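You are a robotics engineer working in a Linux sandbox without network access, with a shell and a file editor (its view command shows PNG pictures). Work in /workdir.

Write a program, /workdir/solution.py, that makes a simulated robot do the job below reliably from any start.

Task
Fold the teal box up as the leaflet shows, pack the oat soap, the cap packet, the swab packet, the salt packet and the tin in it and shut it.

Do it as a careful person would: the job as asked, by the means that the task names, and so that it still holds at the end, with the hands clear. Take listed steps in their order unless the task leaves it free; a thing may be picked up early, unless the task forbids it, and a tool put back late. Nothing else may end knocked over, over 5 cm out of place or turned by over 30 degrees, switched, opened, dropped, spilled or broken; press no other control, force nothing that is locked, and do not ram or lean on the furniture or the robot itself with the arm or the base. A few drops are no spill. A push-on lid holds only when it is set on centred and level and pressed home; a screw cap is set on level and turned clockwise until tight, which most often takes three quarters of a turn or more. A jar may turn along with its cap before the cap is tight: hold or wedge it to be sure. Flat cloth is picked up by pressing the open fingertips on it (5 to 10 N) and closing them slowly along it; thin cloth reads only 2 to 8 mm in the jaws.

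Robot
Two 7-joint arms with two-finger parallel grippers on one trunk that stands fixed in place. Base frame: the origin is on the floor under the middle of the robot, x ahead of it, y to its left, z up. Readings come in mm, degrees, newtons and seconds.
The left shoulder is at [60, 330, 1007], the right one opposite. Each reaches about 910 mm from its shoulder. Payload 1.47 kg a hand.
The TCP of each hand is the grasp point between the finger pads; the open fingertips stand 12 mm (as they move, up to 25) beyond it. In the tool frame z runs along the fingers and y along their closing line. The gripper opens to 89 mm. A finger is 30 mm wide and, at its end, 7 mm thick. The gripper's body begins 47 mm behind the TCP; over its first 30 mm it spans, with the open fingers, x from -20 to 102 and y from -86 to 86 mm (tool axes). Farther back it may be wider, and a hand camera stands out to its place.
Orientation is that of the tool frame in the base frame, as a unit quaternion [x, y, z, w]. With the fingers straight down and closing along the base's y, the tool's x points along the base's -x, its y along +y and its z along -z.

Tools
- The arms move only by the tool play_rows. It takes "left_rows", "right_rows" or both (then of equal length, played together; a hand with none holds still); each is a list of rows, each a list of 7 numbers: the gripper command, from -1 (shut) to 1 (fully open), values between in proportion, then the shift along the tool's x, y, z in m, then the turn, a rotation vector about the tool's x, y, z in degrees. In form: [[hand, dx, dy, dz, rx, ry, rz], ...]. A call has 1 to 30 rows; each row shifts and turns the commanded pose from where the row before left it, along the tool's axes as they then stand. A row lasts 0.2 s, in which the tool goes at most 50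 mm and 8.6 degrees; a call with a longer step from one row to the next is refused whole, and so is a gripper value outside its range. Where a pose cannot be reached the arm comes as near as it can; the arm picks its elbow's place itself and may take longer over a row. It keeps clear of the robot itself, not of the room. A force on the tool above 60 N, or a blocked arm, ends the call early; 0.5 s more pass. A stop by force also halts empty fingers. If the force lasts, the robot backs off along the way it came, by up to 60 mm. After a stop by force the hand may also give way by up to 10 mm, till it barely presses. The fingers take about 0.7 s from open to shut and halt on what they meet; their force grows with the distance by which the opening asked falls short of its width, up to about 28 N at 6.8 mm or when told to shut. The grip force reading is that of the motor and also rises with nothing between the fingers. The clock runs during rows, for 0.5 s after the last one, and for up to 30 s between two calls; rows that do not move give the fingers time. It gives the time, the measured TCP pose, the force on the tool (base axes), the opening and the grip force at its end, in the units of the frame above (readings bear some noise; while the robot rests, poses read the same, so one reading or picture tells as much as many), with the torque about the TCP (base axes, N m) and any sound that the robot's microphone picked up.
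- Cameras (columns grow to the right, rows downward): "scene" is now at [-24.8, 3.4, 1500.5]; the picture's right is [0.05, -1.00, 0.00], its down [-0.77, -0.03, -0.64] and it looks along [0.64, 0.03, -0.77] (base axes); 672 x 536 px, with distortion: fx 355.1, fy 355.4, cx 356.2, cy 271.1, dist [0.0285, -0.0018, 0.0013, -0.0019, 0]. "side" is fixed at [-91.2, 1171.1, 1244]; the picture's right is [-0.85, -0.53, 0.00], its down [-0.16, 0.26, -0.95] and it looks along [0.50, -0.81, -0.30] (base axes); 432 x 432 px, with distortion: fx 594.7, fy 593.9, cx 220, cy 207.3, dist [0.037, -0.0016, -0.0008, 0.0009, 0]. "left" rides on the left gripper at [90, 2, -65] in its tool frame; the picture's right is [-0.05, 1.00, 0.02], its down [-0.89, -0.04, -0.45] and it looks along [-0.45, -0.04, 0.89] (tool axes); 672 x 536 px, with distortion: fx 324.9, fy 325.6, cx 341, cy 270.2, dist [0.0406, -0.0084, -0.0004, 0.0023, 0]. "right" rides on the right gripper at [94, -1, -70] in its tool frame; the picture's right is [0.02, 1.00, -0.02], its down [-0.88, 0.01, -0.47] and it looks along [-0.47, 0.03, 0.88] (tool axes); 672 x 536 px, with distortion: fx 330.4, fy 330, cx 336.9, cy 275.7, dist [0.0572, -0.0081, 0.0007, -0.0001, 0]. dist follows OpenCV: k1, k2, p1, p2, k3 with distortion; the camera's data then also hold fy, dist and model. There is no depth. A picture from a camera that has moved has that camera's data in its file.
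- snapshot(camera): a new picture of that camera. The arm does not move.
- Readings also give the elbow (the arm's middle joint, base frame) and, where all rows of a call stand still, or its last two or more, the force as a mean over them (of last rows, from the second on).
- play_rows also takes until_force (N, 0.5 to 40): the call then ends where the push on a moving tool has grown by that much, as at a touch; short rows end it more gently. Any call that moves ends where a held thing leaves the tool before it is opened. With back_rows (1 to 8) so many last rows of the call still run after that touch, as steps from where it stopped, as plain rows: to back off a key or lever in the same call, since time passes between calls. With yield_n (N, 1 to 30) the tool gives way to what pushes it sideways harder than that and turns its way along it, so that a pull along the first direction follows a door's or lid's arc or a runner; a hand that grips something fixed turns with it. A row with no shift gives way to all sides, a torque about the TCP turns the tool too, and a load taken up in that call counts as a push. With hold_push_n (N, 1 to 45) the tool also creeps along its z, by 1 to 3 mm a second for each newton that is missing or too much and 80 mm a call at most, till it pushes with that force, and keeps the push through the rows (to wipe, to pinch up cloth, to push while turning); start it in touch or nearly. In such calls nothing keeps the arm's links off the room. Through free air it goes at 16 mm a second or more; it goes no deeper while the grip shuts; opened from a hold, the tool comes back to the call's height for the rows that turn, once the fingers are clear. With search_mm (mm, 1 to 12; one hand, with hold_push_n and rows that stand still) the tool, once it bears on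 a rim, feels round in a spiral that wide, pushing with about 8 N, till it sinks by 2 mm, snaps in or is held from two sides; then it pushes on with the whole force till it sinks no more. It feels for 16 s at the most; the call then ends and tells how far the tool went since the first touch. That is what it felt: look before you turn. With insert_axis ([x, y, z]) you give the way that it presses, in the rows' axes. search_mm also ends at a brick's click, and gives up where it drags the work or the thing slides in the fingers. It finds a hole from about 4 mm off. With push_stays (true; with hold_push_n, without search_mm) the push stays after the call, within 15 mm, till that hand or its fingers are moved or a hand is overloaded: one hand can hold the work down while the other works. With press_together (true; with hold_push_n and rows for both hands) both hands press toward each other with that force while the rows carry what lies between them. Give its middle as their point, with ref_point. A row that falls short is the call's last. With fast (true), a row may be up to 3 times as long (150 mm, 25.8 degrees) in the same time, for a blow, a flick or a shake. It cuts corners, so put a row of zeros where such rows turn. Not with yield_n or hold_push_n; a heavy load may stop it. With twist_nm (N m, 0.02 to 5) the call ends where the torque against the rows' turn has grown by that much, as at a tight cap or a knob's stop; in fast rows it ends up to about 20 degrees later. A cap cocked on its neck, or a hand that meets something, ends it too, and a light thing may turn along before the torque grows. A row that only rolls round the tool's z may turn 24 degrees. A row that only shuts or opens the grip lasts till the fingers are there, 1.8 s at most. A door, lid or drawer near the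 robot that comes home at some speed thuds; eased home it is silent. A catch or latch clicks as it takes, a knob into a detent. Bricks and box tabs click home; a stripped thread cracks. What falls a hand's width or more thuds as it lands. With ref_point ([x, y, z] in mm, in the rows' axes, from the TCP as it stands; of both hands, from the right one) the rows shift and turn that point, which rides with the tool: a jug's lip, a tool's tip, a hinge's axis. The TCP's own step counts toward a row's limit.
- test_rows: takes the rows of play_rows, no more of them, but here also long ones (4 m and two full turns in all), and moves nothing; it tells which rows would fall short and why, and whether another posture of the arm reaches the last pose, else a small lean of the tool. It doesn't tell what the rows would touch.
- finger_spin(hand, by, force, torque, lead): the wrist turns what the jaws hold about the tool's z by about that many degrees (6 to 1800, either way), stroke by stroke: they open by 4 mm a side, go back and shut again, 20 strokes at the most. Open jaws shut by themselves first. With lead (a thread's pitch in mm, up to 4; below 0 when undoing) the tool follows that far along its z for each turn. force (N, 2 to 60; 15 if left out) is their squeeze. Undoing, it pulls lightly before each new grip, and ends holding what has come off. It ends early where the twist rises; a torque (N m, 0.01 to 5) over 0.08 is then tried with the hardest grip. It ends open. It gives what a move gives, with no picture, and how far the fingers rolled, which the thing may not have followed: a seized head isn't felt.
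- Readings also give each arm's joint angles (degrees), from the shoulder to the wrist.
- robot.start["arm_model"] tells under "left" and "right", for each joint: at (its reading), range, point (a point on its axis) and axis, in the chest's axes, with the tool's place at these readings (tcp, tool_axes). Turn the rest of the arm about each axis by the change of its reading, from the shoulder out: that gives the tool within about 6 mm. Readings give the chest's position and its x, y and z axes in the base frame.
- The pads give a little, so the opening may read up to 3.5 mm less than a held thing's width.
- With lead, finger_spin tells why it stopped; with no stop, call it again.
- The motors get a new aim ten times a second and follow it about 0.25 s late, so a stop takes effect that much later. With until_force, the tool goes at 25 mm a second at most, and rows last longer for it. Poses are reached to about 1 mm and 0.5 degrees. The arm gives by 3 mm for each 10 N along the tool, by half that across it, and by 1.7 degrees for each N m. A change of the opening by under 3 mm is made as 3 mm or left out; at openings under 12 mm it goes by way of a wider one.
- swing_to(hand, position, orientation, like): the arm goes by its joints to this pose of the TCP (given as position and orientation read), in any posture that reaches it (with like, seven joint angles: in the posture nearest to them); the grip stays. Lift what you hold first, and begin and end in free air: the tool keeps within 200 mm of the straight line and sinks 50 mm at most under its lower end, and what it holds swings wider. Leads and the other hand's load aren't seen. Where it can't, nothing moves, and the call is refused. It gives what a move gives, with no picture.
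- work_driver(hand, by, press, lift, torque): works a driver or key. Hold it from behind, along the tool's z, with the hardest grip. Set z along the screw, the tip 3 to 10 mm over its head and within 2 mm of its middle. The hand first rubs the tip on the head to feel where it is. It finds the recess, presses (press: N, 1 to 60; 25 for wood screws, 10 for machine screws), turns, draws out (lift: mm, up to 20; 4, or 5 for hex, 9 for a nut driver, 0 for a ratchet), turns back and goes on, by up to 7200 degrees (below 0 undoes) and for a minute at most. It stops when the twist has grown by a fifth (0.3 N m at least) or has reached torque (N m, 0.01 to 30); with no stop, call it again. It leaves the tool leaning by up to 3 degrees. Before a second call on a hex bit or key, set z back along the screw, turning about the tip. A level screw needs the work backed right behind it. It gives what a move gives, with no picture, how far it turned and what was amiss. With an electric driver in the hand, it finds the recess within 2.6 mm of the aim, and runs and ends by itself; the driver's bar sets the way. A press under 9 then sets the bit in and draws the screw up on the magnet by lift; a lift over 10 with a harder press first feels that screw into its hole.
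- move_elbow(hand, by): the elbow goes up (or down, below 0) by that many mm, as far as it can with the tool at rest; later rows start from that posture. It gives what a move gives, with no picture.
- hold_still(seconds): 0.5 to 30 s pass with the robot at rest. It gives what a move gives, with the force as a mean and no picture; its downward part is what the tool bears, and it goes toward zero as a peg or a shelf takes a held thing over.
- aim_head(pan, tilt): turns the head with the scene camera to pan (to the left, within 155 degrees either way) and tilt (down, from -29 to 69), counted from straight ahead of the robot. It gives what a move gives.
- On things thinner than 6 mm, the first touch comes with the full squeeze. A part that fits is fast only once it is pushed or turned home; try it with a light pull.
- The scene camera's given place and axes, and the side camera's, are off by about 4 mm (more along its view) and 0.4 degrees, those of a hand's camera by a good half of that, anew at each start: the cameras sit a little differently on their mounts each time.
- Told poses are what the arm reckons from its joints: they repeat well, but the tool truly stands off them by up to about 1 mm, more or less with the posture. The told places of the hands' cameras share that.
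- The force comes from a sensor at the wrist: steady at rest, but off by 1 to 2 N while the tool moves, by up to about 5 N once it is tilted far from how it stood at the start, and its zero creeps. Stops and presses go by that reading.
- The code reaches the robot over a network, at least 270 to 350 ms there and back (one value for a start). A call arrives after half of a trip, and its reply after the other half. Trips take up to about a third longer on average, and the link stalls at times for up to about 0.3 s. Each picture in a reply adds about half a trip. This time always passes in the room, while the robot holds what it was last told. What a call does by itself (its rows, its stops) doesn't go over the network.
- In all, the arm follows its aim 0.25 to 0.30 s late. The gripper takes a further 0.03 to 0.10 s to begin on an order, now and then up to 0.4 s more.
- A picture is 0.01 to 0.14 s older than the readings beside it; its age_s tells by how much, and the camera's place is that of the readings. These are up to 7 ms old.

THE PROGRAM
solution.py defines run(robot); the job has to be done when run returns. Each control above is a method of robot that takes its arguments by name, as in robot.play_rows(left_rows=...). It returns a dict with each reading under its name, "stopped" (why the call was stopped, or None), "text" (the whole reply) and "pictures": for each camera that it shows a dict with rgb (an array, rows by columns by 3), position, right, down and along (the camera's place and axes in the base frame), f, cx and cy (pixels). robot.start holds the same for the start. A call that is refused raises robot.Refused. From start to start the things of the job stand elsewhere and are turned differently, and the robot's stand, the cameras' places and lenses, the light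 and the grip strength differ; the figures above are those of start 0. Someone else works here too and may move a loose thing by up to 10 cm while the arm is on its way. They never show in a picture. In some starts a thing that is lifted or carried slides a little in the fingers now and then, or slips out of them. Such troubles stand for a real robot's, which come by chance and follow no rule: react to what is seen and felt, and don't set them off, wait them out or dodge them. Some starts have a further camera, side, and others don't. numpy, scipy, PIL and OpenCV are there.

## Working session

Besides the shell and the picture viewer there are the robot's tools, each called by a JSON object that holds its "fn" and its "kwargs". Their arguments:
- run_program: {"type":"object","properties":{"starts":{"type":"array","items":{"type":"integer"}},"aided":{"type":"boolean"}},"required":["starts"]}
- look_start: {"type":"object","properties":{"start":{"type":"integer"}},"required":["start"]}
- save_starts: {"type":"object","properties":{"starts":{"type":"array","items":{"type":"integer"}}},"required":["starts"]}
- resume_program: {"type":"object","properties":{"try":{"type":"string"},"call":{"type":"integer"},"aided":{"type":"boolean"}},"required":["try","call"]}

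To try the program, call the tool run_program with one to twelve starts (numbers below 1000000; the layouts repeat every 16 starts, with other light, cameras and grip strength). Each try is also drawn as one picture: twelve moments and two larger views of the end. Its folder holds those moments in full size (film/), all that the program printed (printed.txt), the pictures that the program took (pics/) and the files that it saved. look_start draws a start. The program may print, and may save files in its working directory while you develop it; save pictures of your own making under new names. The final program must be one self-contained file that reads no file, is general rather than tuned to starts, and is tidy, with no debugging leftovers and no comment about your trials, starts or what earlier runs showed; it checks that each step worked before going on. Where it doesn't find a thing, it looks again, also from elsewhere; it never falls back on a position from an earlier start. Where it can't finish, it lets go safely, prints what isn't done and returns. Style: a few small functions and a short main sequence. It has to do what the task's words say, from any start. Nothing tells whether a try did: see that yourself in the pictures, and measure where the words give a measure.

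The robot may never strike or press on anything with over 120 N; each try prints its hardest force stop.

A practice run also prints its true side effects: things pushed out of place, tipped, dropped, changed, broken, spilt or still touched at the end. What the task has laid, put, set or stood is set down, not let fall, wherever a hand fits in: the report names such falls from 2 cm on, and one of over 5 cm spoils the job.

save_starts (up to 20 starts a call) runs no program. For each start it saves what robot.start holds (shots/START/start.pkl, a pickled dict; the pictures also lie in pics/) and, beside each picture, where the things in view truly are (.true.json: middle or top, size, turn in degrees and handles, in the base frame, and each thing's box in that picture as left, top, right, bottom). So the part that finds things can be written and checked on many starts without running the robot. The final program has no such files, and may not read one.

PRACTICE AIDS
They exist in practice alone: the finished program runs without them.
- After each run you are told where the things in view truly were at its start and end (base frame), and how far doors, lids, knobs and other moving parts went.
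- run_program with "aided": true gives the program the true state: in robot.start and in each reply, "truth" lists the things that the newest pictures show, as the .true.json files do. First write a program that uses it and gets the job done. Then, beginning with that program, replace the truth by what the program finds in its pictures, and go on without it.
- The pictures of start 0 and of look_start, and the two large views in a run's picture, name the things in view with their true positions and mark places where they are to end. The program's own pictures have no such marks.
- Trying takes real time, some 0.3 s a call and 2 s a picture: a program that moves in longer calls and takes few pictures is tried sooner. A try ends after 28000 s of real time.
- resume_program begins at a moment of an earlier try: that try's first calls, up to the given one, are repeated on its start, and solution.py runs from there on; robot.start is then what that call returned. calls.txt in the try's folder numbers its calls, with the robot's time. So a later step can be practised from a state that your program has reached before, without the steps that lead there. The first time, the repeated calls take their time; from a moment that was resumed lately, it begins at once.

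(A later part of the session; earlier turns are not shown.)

```bash
cd /workdir && cat src/6_pack.py src/7_main.py dev/shim.py; cat dev/hic.sh
```

```text
# ---------------------------------------------------------------- picking and placing

Site = namedtuple('Site', 'table sides leaflet station places')
Grasp = namedtuple('Grasp', 'cost pose width awry room')

# Where each thing goes in the box: x, y, and whether the jaws take it by its ends.
SLOTS = {'cap packet': (-35, 50, False), 'tin': (36, 50, False), 'swab packet': (0, -28, False),
         'oat soap': (-46, -26, True), 'salt packet': (45, -26, True)}


@cache
def hand_shape(gap):
    """Points on the edges of the hand and its camera, in the tool frame."""
    finger, knuckle = gap / 2, 52 + .38 * gap
    flank = vec((15, finger + 7, 24), (15, finger + 12, 14), (15, finger + 15, -28), (15, knuckle, -36),
                (22, knuckle, -65), (45, 40, -85), (40, 40, -260))
    flank = np.vstack([flank, flank[::-1] * (-1, 1, 1)])
    camera = vec((30, 23, -60), (110, 23, -58), (121, 23, -80), (40, 23, -110))
    return rim([shape * (1, side, 1) for shape in (flank, camera) for side in (1, -1)], 8)[0]


def search_table(box):
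    """Rough places of all the things, from the head's camera."""
    box.rig.withdraw()
    scene, (table, (right, left), leaflet, *_) = box.rig.look('scene'), box.site
    hidden = scene.cover([leaflet.world(LEAFLET), leaflet.world(LEAFLET * (1.25, 1, 0))])
    return find_things(scene, table.grid(np.arange(6, 600, 3), np.arange(right + 20, left - 20, 3)), hidden)


def look_down_at(rig, place):
    """The arm on that side, and its camera's view of the place from above."""
    arm, other = rig.arms[::1 if place[1] > 0 else -1]
    other.park()
    offset = (place - arm.shoulder)[:2]
    heading = bearing(offset) + arm.side * np.interp(np.linalg.norm(offset), (350, 550), (80, 0))
    arm.settle(Pose(place + 400 * UP, tool(heading, LENS_TILT, heading + 180), LENS))
    arm.follow(arm.moved(gap=89))
    return arm, rig.look(arm.name)


def likely_places(box, name):
    yield box.site.places[name]
    yield search_table(box)[name]
    yield box.frame.origin
    yield from box.site.table.grid((110, 270), np.arange(-500, 501, 200)).reshape(-1, 3)


def find_thing(box, name):
    """The arm that is over the thing, the thing and its neighbours."""
    for place in likely_places(box, name):
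        for _ in range(2):
            arm, view = look_down_at(box.rig, place)
            thing = spot_thing(view, name, place, 170)
            if thing.score < .58:
                break
            if np.linalg.norm(thing.frame.origin - place) < 50:
                others = [spot_thing(view, other, at, 80) for other, at in box.site.places.items()
                          if other != name and np.linalg.norm(at - place) < 200]
                apart = [np.linalg.norm(other.frame.origin - thing.frame.origin) > 25 for other in others]
                if any(other.score > thing.score for other, far in zip(others, apart) if not far):
                    break
                box.site.places[name] = thing.frame.origin
                return arm, thing, [other for other, far in zip(others, apart) if far and other.score > .4]
            place = thing.frame.origin
    raise Trouble(f'the {name} is nowhere to be seen')


def obstacles(box, others):
    leaflet = box.site.leaflet
    faces = [leaflet.world(LEAFLET * (1, share, 1)) for share in np.linspace(.04, 1, 13)]
    faces += [leaflet.world([(0, y, 0), (154, y, 261), (193, y, 0)]) for y in (-170, 170)]
    faces += [other.frame.world(footprint(other) + z * UP) for other in others for z in (8, 19)]
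    walls = rim(box_faces(box.angles), 5)[0]
    return np.vstack([rim(faces, 5)[0], box.frame.world(walls[walls[:, 2] > 5])])


def choose_grasp(arm, thing, around):
    """The best grasp: upright, wide open and as the slot asks, if room and reach allow."""
    styles = [(pitch, 22, 0, 4) for pitch in range(-35, 31, 5)] + [(0, 13, aside, 10) for aside in (-8, 0, 8)]
    grasps, around = [], KDTree(around)
    for quarter, (pitch, play, aside, height) in product(range(0, 360, 15 if thing.name == 'tin' else 90), styles):
        ends = quarter % 180 == 90 and thing.length > thing.width
        width, heading = thing.length if ends else thing.width, thing.frame.yaw + quarter
        pose = Pose(thing.frame.origin + (height + (6, 15) @ abs(ray(pitch))) * UP, tool(heading, pitch, heading),
                    vec(aside, 0, finger_length(width) - 6), min(width + play, 89))
        tcp = pose.point - pose.turn.apply(pose.at)
        if arm.stretch(tcp, pose.turn) > 633 or not arm.can_turn_to(pose):
            continue
        swept = np.vstack([hand_shape(pose.gap) - rise * UP for rise in range(0, 280, 40)]
                          + [hand_shape(width - 8), hand_shape(width - 26)])    # no wall may come between the jaws
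        room = min(30, around.query(tcp + pose.turn.apply(swept), distance_upper_bound=30)[0].min())
        awry = abs(pitch) + 20 * (ends != SLOTS[thing.name][2])
        cost = (awry + height + abs(aside) + np.interp(room, (0, 5, 15, 30), (250, 60, 2, 0)) + 6 * max(0, width - 72)
                + (pose.turn * arm.turn.inv()).magnitude() / 3.5)
        grasps.append(Grasp(cost, pose, width, awry, room))
    if not grasps:
        raise Trouble(f'the {thing.name} is out of reach')
    return min(grasps, key=lambda grasp: grasp.cost)


def pick_up(arm, thing, pose, width):
    shaft = -pose.turn.apply(UP)
    arm.follow(*[pose._replace(point=pose.point + shaft * rise / shaft[2], pace=FAST) for rise in (280, 150, 60)])
    again = spot_thing(arm.rig.look(arm.name), thing.name, thing.frame.origin, 70)
    if again.score < .45 or np.linalg.norm(again.frame.origin - thing.frame.origin) > 18:
        raise Trouble(f'the {thing.name} has moved')
    arm.feel_to(pose)
    for gap in np.arange(width - 4, width - 15, -3.5):
        arm.follow(arm.moved(gap=gap), dwell=.8)
        if abs(arm.read('finger_gap') - width) < 10 and arm.read('finger_gap') > gap + 1.5:
            return
    raise Trouble(f'the jaws missed the {thing.name}')


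def raised(route, around):
    """A route's poses, raised in a single arch over whatever is in the way of the hand and its load."""
    load = Frame(TIP).grid(range(-40, 41, 10), (-25, 0, 25)).reshape(-1, 3)
    shape, plan = np.vstack([hand_shape(route[0][2]), load]), KDTree(around[:, :2])
    lifts = []
    for tcp, turn, _ in route:
        points = tcp + turn.apply(shape)
        pairs = KDTree(points[:, :2]).sparse_distance_matrix(plan, 14, output_type='ndarray')
        lifts.append(np.max(around[pairs['j'], 2] - points[pairs['i'], 2] + 16, initial=0))
    lifts = maximum_filter1d(lifts, 3)
    lifts = np.minimum(np.maximum.accumulate(lifts), np.maximum.accumulate(lifts[::-1])[::-1])
    return [Pose(tcp + lift * UP, turn, 0 * UP, gap, 30) for (tcp, turn, gap), lift in zip(route, lifts)]


def carry(box, arm, goal, around):
    """Take what the hand holds over a pose by the lowest way: straight, or along a lane beside the box."""
    arm.follow(arm.moved((THING_HEIGHT + 11) * UP))
    (_, start, level), (_, end, _) = box.frame.local(vec(arm.where(goal.at), goal.point))
    goal = goal._replace(point=vec(*goal.point[:2], arm.where(goal.at)[2]), gap=arm.gap, pace=20)
    turns = arm.turn, goal.turn, box.pose(UP, tool(-90)).turn
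    lanes = [[goal._replace(point=box.frame.world((x, y, level)), turn=turn) for y, turn in zip((start, end), pair)]
             for x in (90, 145, 175) for pair in product(turns, turns)]
    ways = [raised(arm.route([arm.moved(), *lane, goal]), around)
            for lane in ([], *lanes) if all(map(arm.can_turn_to, lane))]
    arm.follow(*min(ways, key=lambda way: sum(pose.point[2] - arm.tcp[2] + 10 for pose in way)))


def set_down(arm, grasp):
    """Lower what the hand still holds until it stands, let go of it and rise."""
    if arm.read('finger_gap') > arm.gap + 1:
        arm.follow(arm.moved((grasp.point[2] - 6 - arm.where(grasp.at)[2]) * UP), until_force=3)
    arm.follow(arm.moved(gap=min(89, arm.read('finger_gap') + 9)), dwell=.8)
    arm.follow(arm.moved(60 * UP))
    arm.rise(CLEAR_HEIGHT)


def outside(frame, points, x, ys):
    """How far points lie outside the strip up to x and between the ys of a frame."""
    local = frame.local(points)
    return np.hypot(np.maximum(abs(local[..., 0]) - x, 0), local[..., 1] - np.clip(local[..., 1], *ys))


def leeway(box, points):
    """How far points are from the work on the blank, on its way to the station and there."""
    station = box.site.station
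    swept = [outside(frame, points, 150, (-215, 370)) for frame in between(box.frame, station)]
    return np.min([outside(box.frame, points, 180, (-40, 70)), *swept, outside(station, points, 180, (-250, 400))], 0)


def spare_spot(box, arm, name):
    table, (right, left), *_, places = box.site
    spots = table.grid(np.arange(70, 260, 10), np.arange(right + 70, left - 70, 10)).reshape(-1, 3)
    reach = np.linalg.norm((spots - arm.shoulder)[:, :2], axis=1)
    apart = np.min([np.linalg.norm(spots - at, axis=1) for other, at in places.items() if other != name], 0)
    free = (leeway(box, spots) > 70) & (300 < reach) & (reach < 690)
    costs = np.linalg.norm(spots - places[name], axis=1) + 10 * np.maximum(0, 130 - apart) + 1e4 * ~free
    return spots[np.argmin(costs)]


def free_slot(box, thing):
    """The place and heading nearest to a thing's slot at which it fits in, along with the fingers."""
    *slot, ends = SLOTS[thing.name]
    grid = Frame(0 * UP).grid(np.arange(-120, 120), np.arange(-120, 120))
    taken = 10. * (abs(grid).max(2) > 78)
    for other in box.packed.values():
        taken += outside(other.frame, grid, other.length / 2, (-other.width / 2, other.width / 2)) == 0
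    held, free = (thing.length, thing.width) if ends else (thing.width, thing.length)
    size, detour = (int(held) + 33, int(free) + 8), np.linalg.norm(grid[..., :2] - slot, axis=2)
    turned, *spot = best([25 * ends - detour - 3000 * cv2.blur(taken, size),
                          25 * (not ends) - detour - 3000 * cv2.blur(taken, size[::-1])])
    return grid[tuple(spot)], -90 * turned


def move_thing(box, arm, thing, around, grasp, slot=None):
    """Take a thing to a slot or, if there is none or the grasp is not fit for it, to a spare spot."""
    pose = grasp.pose
    if slot and not grasp.awry:
        goal = box.pose(slot[0], tool(slot[1]), pose.at)
    else:
        goal = pose._replace(point=spare_spot(box, arm, thing.name))
    try:
        pick_up(arm, thing, pose, grasp.width)
        carry(box, arm, goal, around)
    finally:
        box.site.places[thing.name] = vec(*arm.where(pose.at)[:2], box.site.table.origin[2])
        set_down(arm, pose)


def clear_away(box, name):
    for _ in range(TRIES):
        arm, thing, others = find_thing(box, name)
        if leeway(box, thing.frame.origin) > 50:
            return
        around = obstacles(box, others)
        move_thing(box, arm, thing, around, choose_grasp(arm, thing, around))
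    raise Trouble(f'the {name} is still in the way')


def nudge(box, seat):
    """Press on a thing that lies against a wall of the box, and slide it inward."""
    arm, inward = box.rear, np.clip(-seat.origin / 2, -16, 16) * (1, 1, 0)
    box.stand_by(box.front)
    box.stand_by(arm)
    hold_ridge(box, 15)
    box.visit(arm, box.pose(np.clip(seat.origin, -62, 62) + 62 * UP, tool(0)))
    arm.follow(arm.moved(-55 * UP), until_force=2)
    arm.press(5)
    arm.follow(arm.moved(box.frame.axes @ inward, pace=3))
    box.rig.withdraw()


def pack(box, name, slack=9):
    """Move a thing until it is seen in the box, clear of where the lid's wings and flap come down."""
    box.packed.pop(name, None)
    for _ in range(TRIES):
        arm, thing, others = find_thing(box, name)
        if outside(box.frame, thing.frame.origin, 83, (-88, 86)) < 100:
            box.locate()
        around = obstacles(box, others)
        grasp, slot = choose_grasp(arm, thing, around), free_slot(box, thing)
        seat = Frame(box.frame.local(thing.frame.origin), box.frame.flip * (thing.frame.yaw - box.frame.yaw))
        astray = abs(vec(*seat.origin - slot[0], nearest(seat.yaw, 0, 90) * (name != 'tin'))).max()
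        jutting = outside(box.frame, thing.frame.world(footprint(thing)), 76, (-77, 88)).max()
        cramped = grasp.room < 6 and abs(seat.origin).max() < 83
        if not jutting and (astray < slack or cramped):
            box.packed[name] = thing._replace(frame=seat)
            return
        if cramped:
            nudge(box, seat)
        else:
            move_thing(box, arm, thing, around, grasp, slot)
    raise Trouble(f'the {name} is not in its place')


def check_on(box, name):
    pack(box, name, np.inf)


# ---------------------------------------------------------------- the job

def find_blank(view):
    origin, yaw, _ = find_box(view, Frame(DESK_HEIGHT * UP), {})
    rough = Frame(origin, nearest(yaw, 0, 180), 1 if -90 <= yaw < 90 else -1)
    return align([view], [tealness(view)], rough, box_faces({}), find_height=True)[0]


def feel_card(arm, view, blank):
    """The height of the card's middle, by a touch where nothing lies on it."""
    spots = blank.grid((0,), (0, 70, 140, 210))
    bare = spots[best(view.sample(cv2.blur(np.float32(tealness(view) > .5), (61, 61)), spots).round(1))]
    arm.follow(Pose(bare + 45 * UP, tool(90), pace=FAST))
    if not arm.follow(arm.moved(-80 * UP, pace=3), until_force=3):
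        raise Trouble('the fingers did not reach the table')
    height = arm.where()[2] - CARD / 2
    arm.rise(CLEAR_HEIGHT)
    return height


def work_place(table, flip):
    """Along the table's edge, between the arms, with the near panels overhanging."""
    start = table.moved((108, 0, 0))
    return start.moved((0, -120 * flip - start.origin[1], CARD / 2))._replace(flip=flip)


def survey(rig):
    """Find the blank, take the table's height by touch, and tune the cameras on the blank."""
    rig.withdraw()
    rig.reply = rig.robot.aim_head(pan=0, tilt=52)
    blank, views = find_blank(rig.look('scene')), []
    middle = np.minimum(blank.world((0, 75, 390)), (560, 1e4, 1e4))
    for arm in rig.arms:
        for heading in 90 * arm.side, -90 * arm.side:
            arm.follow(Pose(middle + (0, heading, 0), tool(heading), LENS, 89, FAST))
            views.append(rig.look(arm.name))
        if arm is rig.right:
            height = feel_card(arm, views[-1], blank)
        arm.park()
    scene = rig.look('scene')
    if np.linalg.norm(find_blank(scene).origin - blank.origin) > 12:
        raise Trouble('the blank has moved')
    blank.origin[2] = height
    blank = align([scene, *views], [*map(tealness, [scene, *views])], blank, box_faces({}), rig.camera_errors.values())[0]
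    table, sides = find_table(scene, views, blank)
    box = Box(rig, Site(table, sides, find_leaflet(scene, table), work_place(table, blank.flip), {}), blank)
    box.site.places.update(search_table(box))
    return box


def plan(box):
    """The steps of the job, in the leaflet's order."""
    # The table's edge would catch the fingers where the near side is flush with it.
    flush = abs(box.site.table.local(box.frame.world((-140, 50, 0)))[0]) < 14
    first, second = ('far side', 'near side') if flush else ('near side', 'far side')
    return [*[(clear_away, name) for name in KINDS], (look_over, 'box'),
            (fold_up, first), (draw_near, first), (fold_up, second),
            *[(fold_in, f'{side} {end} ear') for end in ('front', 'back') for side in ('near', 'far')],
            (square_up, 'far side'), (square_up, 'near side'),
            (wedge_up, 'inner wall'), (crease, 'wall top'), (roll_over, 'inner wall'),
            (fold_up, 'far wing'), (fold_up, 'near wing'), (fold_up, 'flap'),
            (touch_up, 'far wing'), (touch_up, 'near wing'), (swing_up, 'back wall'),
            *[(step, name) for step in (pack, check_on) for name in SLOTS], (look_over, 'box'), (shut, 'lid')]


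def resume(box, name):
    box.search(name)
    look_over(box, name)


def persist(robot, step, recover):
    """Take a step; where it goes wrong, recover and take it anew."""
    for failures in range(TRIES):
        try:
            if failures:
                recover()
            return step()
        except (Trouble, robot.Refused) as trouble:
            print(f'A step went wrong: {trouble}.')
    raise Trouble(f'{TRIES} tries failed')


def run(robot):
    rig, undone = Rig(robot), [(survey, 'table')]
    try:
        box = persist(robot, partial(survey, rig), rig.withdraw)
        undone = plan(box)
        while undone:
            step, name = undone[0]
            persist(robot, partial(step, box, name), partial(resume, box, name))
            undone.pop(0)
        print('The box is folded, packed and shut.')
    except Trouble:
        print('Not done:', ', '.join(f"{step.__name__.replace('_', ' ')} the {name}" for step, name in undone))
    with suppress(Trouble):
        persist(robot, rig.withdraw, rig.wait)

# ===== dev shim
import pickle, traceback, sys, os
np.set_printoptions(suppress=True, precision=1, linewidth=250, legacy='1.25')
LOG = open('log.txt', 'w'); DET = open('detail.txt', 'w'); T = {}; REC = []; G = {}
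def note(*a):
    for f in (LOG, DET): print(f"[{G['spy'].n} t{G['spy'].t:.0f}]", *a, file=f, flush=True)
def tname(name):
    far, near = ('right', 'left') if abs(T['teal box']['yaw']) < 90 else ('left', 'right')
    return 'teal box ' + name.replace('far', far).replace('near', near).replace('wing', 'lid wing').replace('flap', 'lid flap')
def tangles(): return {n: T[tname(n)]['now'] for n in PANELS if T and tname(n) in T}
AB = {'far side': 'fS', 'near side': 'nS', 'far front ear': 'fFE', 'near front ear': 'nFE', 'far back ear': 'fBE', 'near back ear': 'nBE', 'front wall': 'FW', 'wall top': 'WT', 'inner wall': 'IW', 'back wall': 'BW', 'lid': 'LID', 'far wing': 'fW', 'near wing': 'nW', 'flap': 'FL'}
def tstr(fresh=False): return ' '.join(f"{AB[n]}={a:.0f}" + ('' if T[tname(n)]['n'] >= G['spy'].n - 3 else '?') for n, a in tangles().items() if abs(a) > 1.5 and T[tname(n)]['n'] >= G['spy'].n - 3 * (not fresh))
def terr(fr):
    if not T: return fr.origin, round(fr.yaw, 1)
    t = T['teal box']; return fr.local(vec(*t['centre']) + vec(*1.2 * ray(t['yaw'] + 90), 0)), round(nearest(t['yaw'] - fr.yaw, 0, 180), 1), t['tilt']
class Spy:
    def __init__(s, r): s.r, s.n, s.t, s.start, s.Refused = r, 0, 0, r.start, r.Refused; s.take(r.start)
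    def take(s, rep):
        s.t = rep.get('t', s.t)
        for t in rep.get('truth', []): T[t['name']] = dict(t, n=s.n)
    def __getattr__(s, k):
        def call(**kw):
            rep = getattr(s.r, k)(**kw); s.n += 1; s.take(rep)
            who = [f.name for f in traceback.extract_stack()[:-1] if f.name not in ('follow', 'run', '<module>', 'call', '<listcomp>', '<lambda>', 'w', '_run_code', '_run_module_as_main')][-2:]
            if k == 'snapshot':
                p = dict(rep['pictures'][kw['camera']]); p['rgb'] = cv2.imencode('.png', p['rgb'])[1]
                REC.append(dict(n=s.n, who=who, cam=kw['camera'], pic=p, truth=dict(T), box=G.get('box') and (tuple(G['box'].frame), dict(G['box'].angles)), site=G.get('box') and [dict(x) if isinstance(x, dict) else tuple(x) for x in G['box'].site], reply={a: b for a, b in G['rig'].reply.items() if a not in ('pictures', 'truth', 'text')}))
                return rep
            extra = [l for l in rep['text'].split('\n') if not l.startswith(('t:', 'left_', 'right_', 'chest', 'head pan')) and 'joints allow' not in l and 'changed by as much' not in l]
            if extra and k == 'play_rows' and not ('until_force' in kw and rep['stopped']): note('  !!', who, ' '.join(extra)[:260])
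            b = G.get('box'); o = ''
            for h in ('left', 'right'):
                if h + '_rows' in kw or kw.get('hand') == h:
                    p = rep[h + '_position'] + Rot.from_quat(rep[h + '_orientation']).apply(TIP); F = vec(*rep[h + '_force'])
                    if b: p, F = b.frame.local(p), F @ b.frame.axes
                    o += f" {h[0].upper()} {p} F{F} g{rep[h + '_finger_gap']:.0f} q{[round(q) for q in rep[h + '_joint angles']]}"
            if o: print(s.n, f't{s.t:.0f}', '/'.join(who), ' '.join(o.split()), tstr(True), terr(b.frame) if b and T else '', file=DET, flush=True)
            return rep
        return call
def print(*a, **k):
    if 'file' in k: __import__('builtins').print(*a, **k)
    else: note('PRINT', *a, '|', tstr(), sys.exc_info()[2] and [f.name for f in traceback.extract_tb(sys.exc_info()[2]) if f.name != 'w'][1:] or ''); __import__('builtins').print(*a)
def after(owner, name, f):
    g = owner[name] if isinstance(owner, dict) else getattr(owner, name)
    def w(*a, **k):
        r = g(*a, **k); f(r, *a); return r
    w.__name__ = name
    owner.__setitem__(name, w) if isinstance(owner, dict) else setattr(owner, name, w)
GL = globals()
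after(GL, 'align', lambda r, v, i, f, *a: G.update(al=(r[1], f.local(r[0].origin)[:2], round(r[0].yaw - f.yaw, 1), 'err', *terr(r[0]))))
after(GL, 'overflow', lambda r, *a: note('locate', round(r, 2), *G['al']))
after(Box, 'measure', lambda r, b, name, v: note('measure', name, r, '|', tstr()))
after(GL, 'find_thing', lambda r, b, name: note('found', name, round(r[1].score, 2), r[1].frame.origin - T[name]['centre'] if T else '', b.frame.local(r[1].frame.origin), round(r[1].frame.yaw - b.frame.yaw)))
after(GL, 'choose_grasp', lambda r, *a: G.update(gr=r))
after(GL, 'free_slot', lambda r, *a: G.update(sl=r))
_mt = move_thing
def move_thing(b, arm, t, ar, g, slot=None):
    if g.awry or g.room < 12: note('grasp awry', round(g.width), g.awry, 'room', round(g.room, 1), g.pose.at, round(g.pose.gap))
    if slot: note('slot', *slot)
    _mt(b, arm, t, ar, g, slot)
after(GL, 'survey', lambda b, rig: (G.update(box=b), note('survey', b.frame, terr(b.frame), b.site.table)))
after(Rig, '__init__', lambda r, rig, robot: G.update(rig=rig))
_persist, _run = persist, run
def persist(robot, step, recover):
    if hasattr(step, 'func'): note('=====', step.func.__name__, *step.args[1:])
    return _persist(robot, step, recover)
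def finish():
    G['rig'].look('scene'); note('END', tstr()); pickle.dump((REC, G['rig'].camera_errors), open('rec.pkl', 'wb'))
def run(robot):
    G['spy'] = robot = Spy(robot)
    try: _run(robot)
    except Exception: note(traceback.format_exc()[-700:], tstr())
    finish()
#!/bin/bash
# hiccups of a run prefix
for d in /workdir/runs/$1_start*; do echo "## $(basename $d)"; awk '/=====/{s=$0} /PRINT A|PRINT Not|!!|awry|Trace/{ if ($0 !~ /heard: click, click$/) {if (s!="") print s; s=""; if (p ~ /measure|locate/) print p; print}} {p=$0}' $d/log.txt | sed 's/A step went wrong: //; s/; the commanded pose is now the measured one//; s/ t[0-9]*\]/]/' | cut -c1-${2:-220}; done
```

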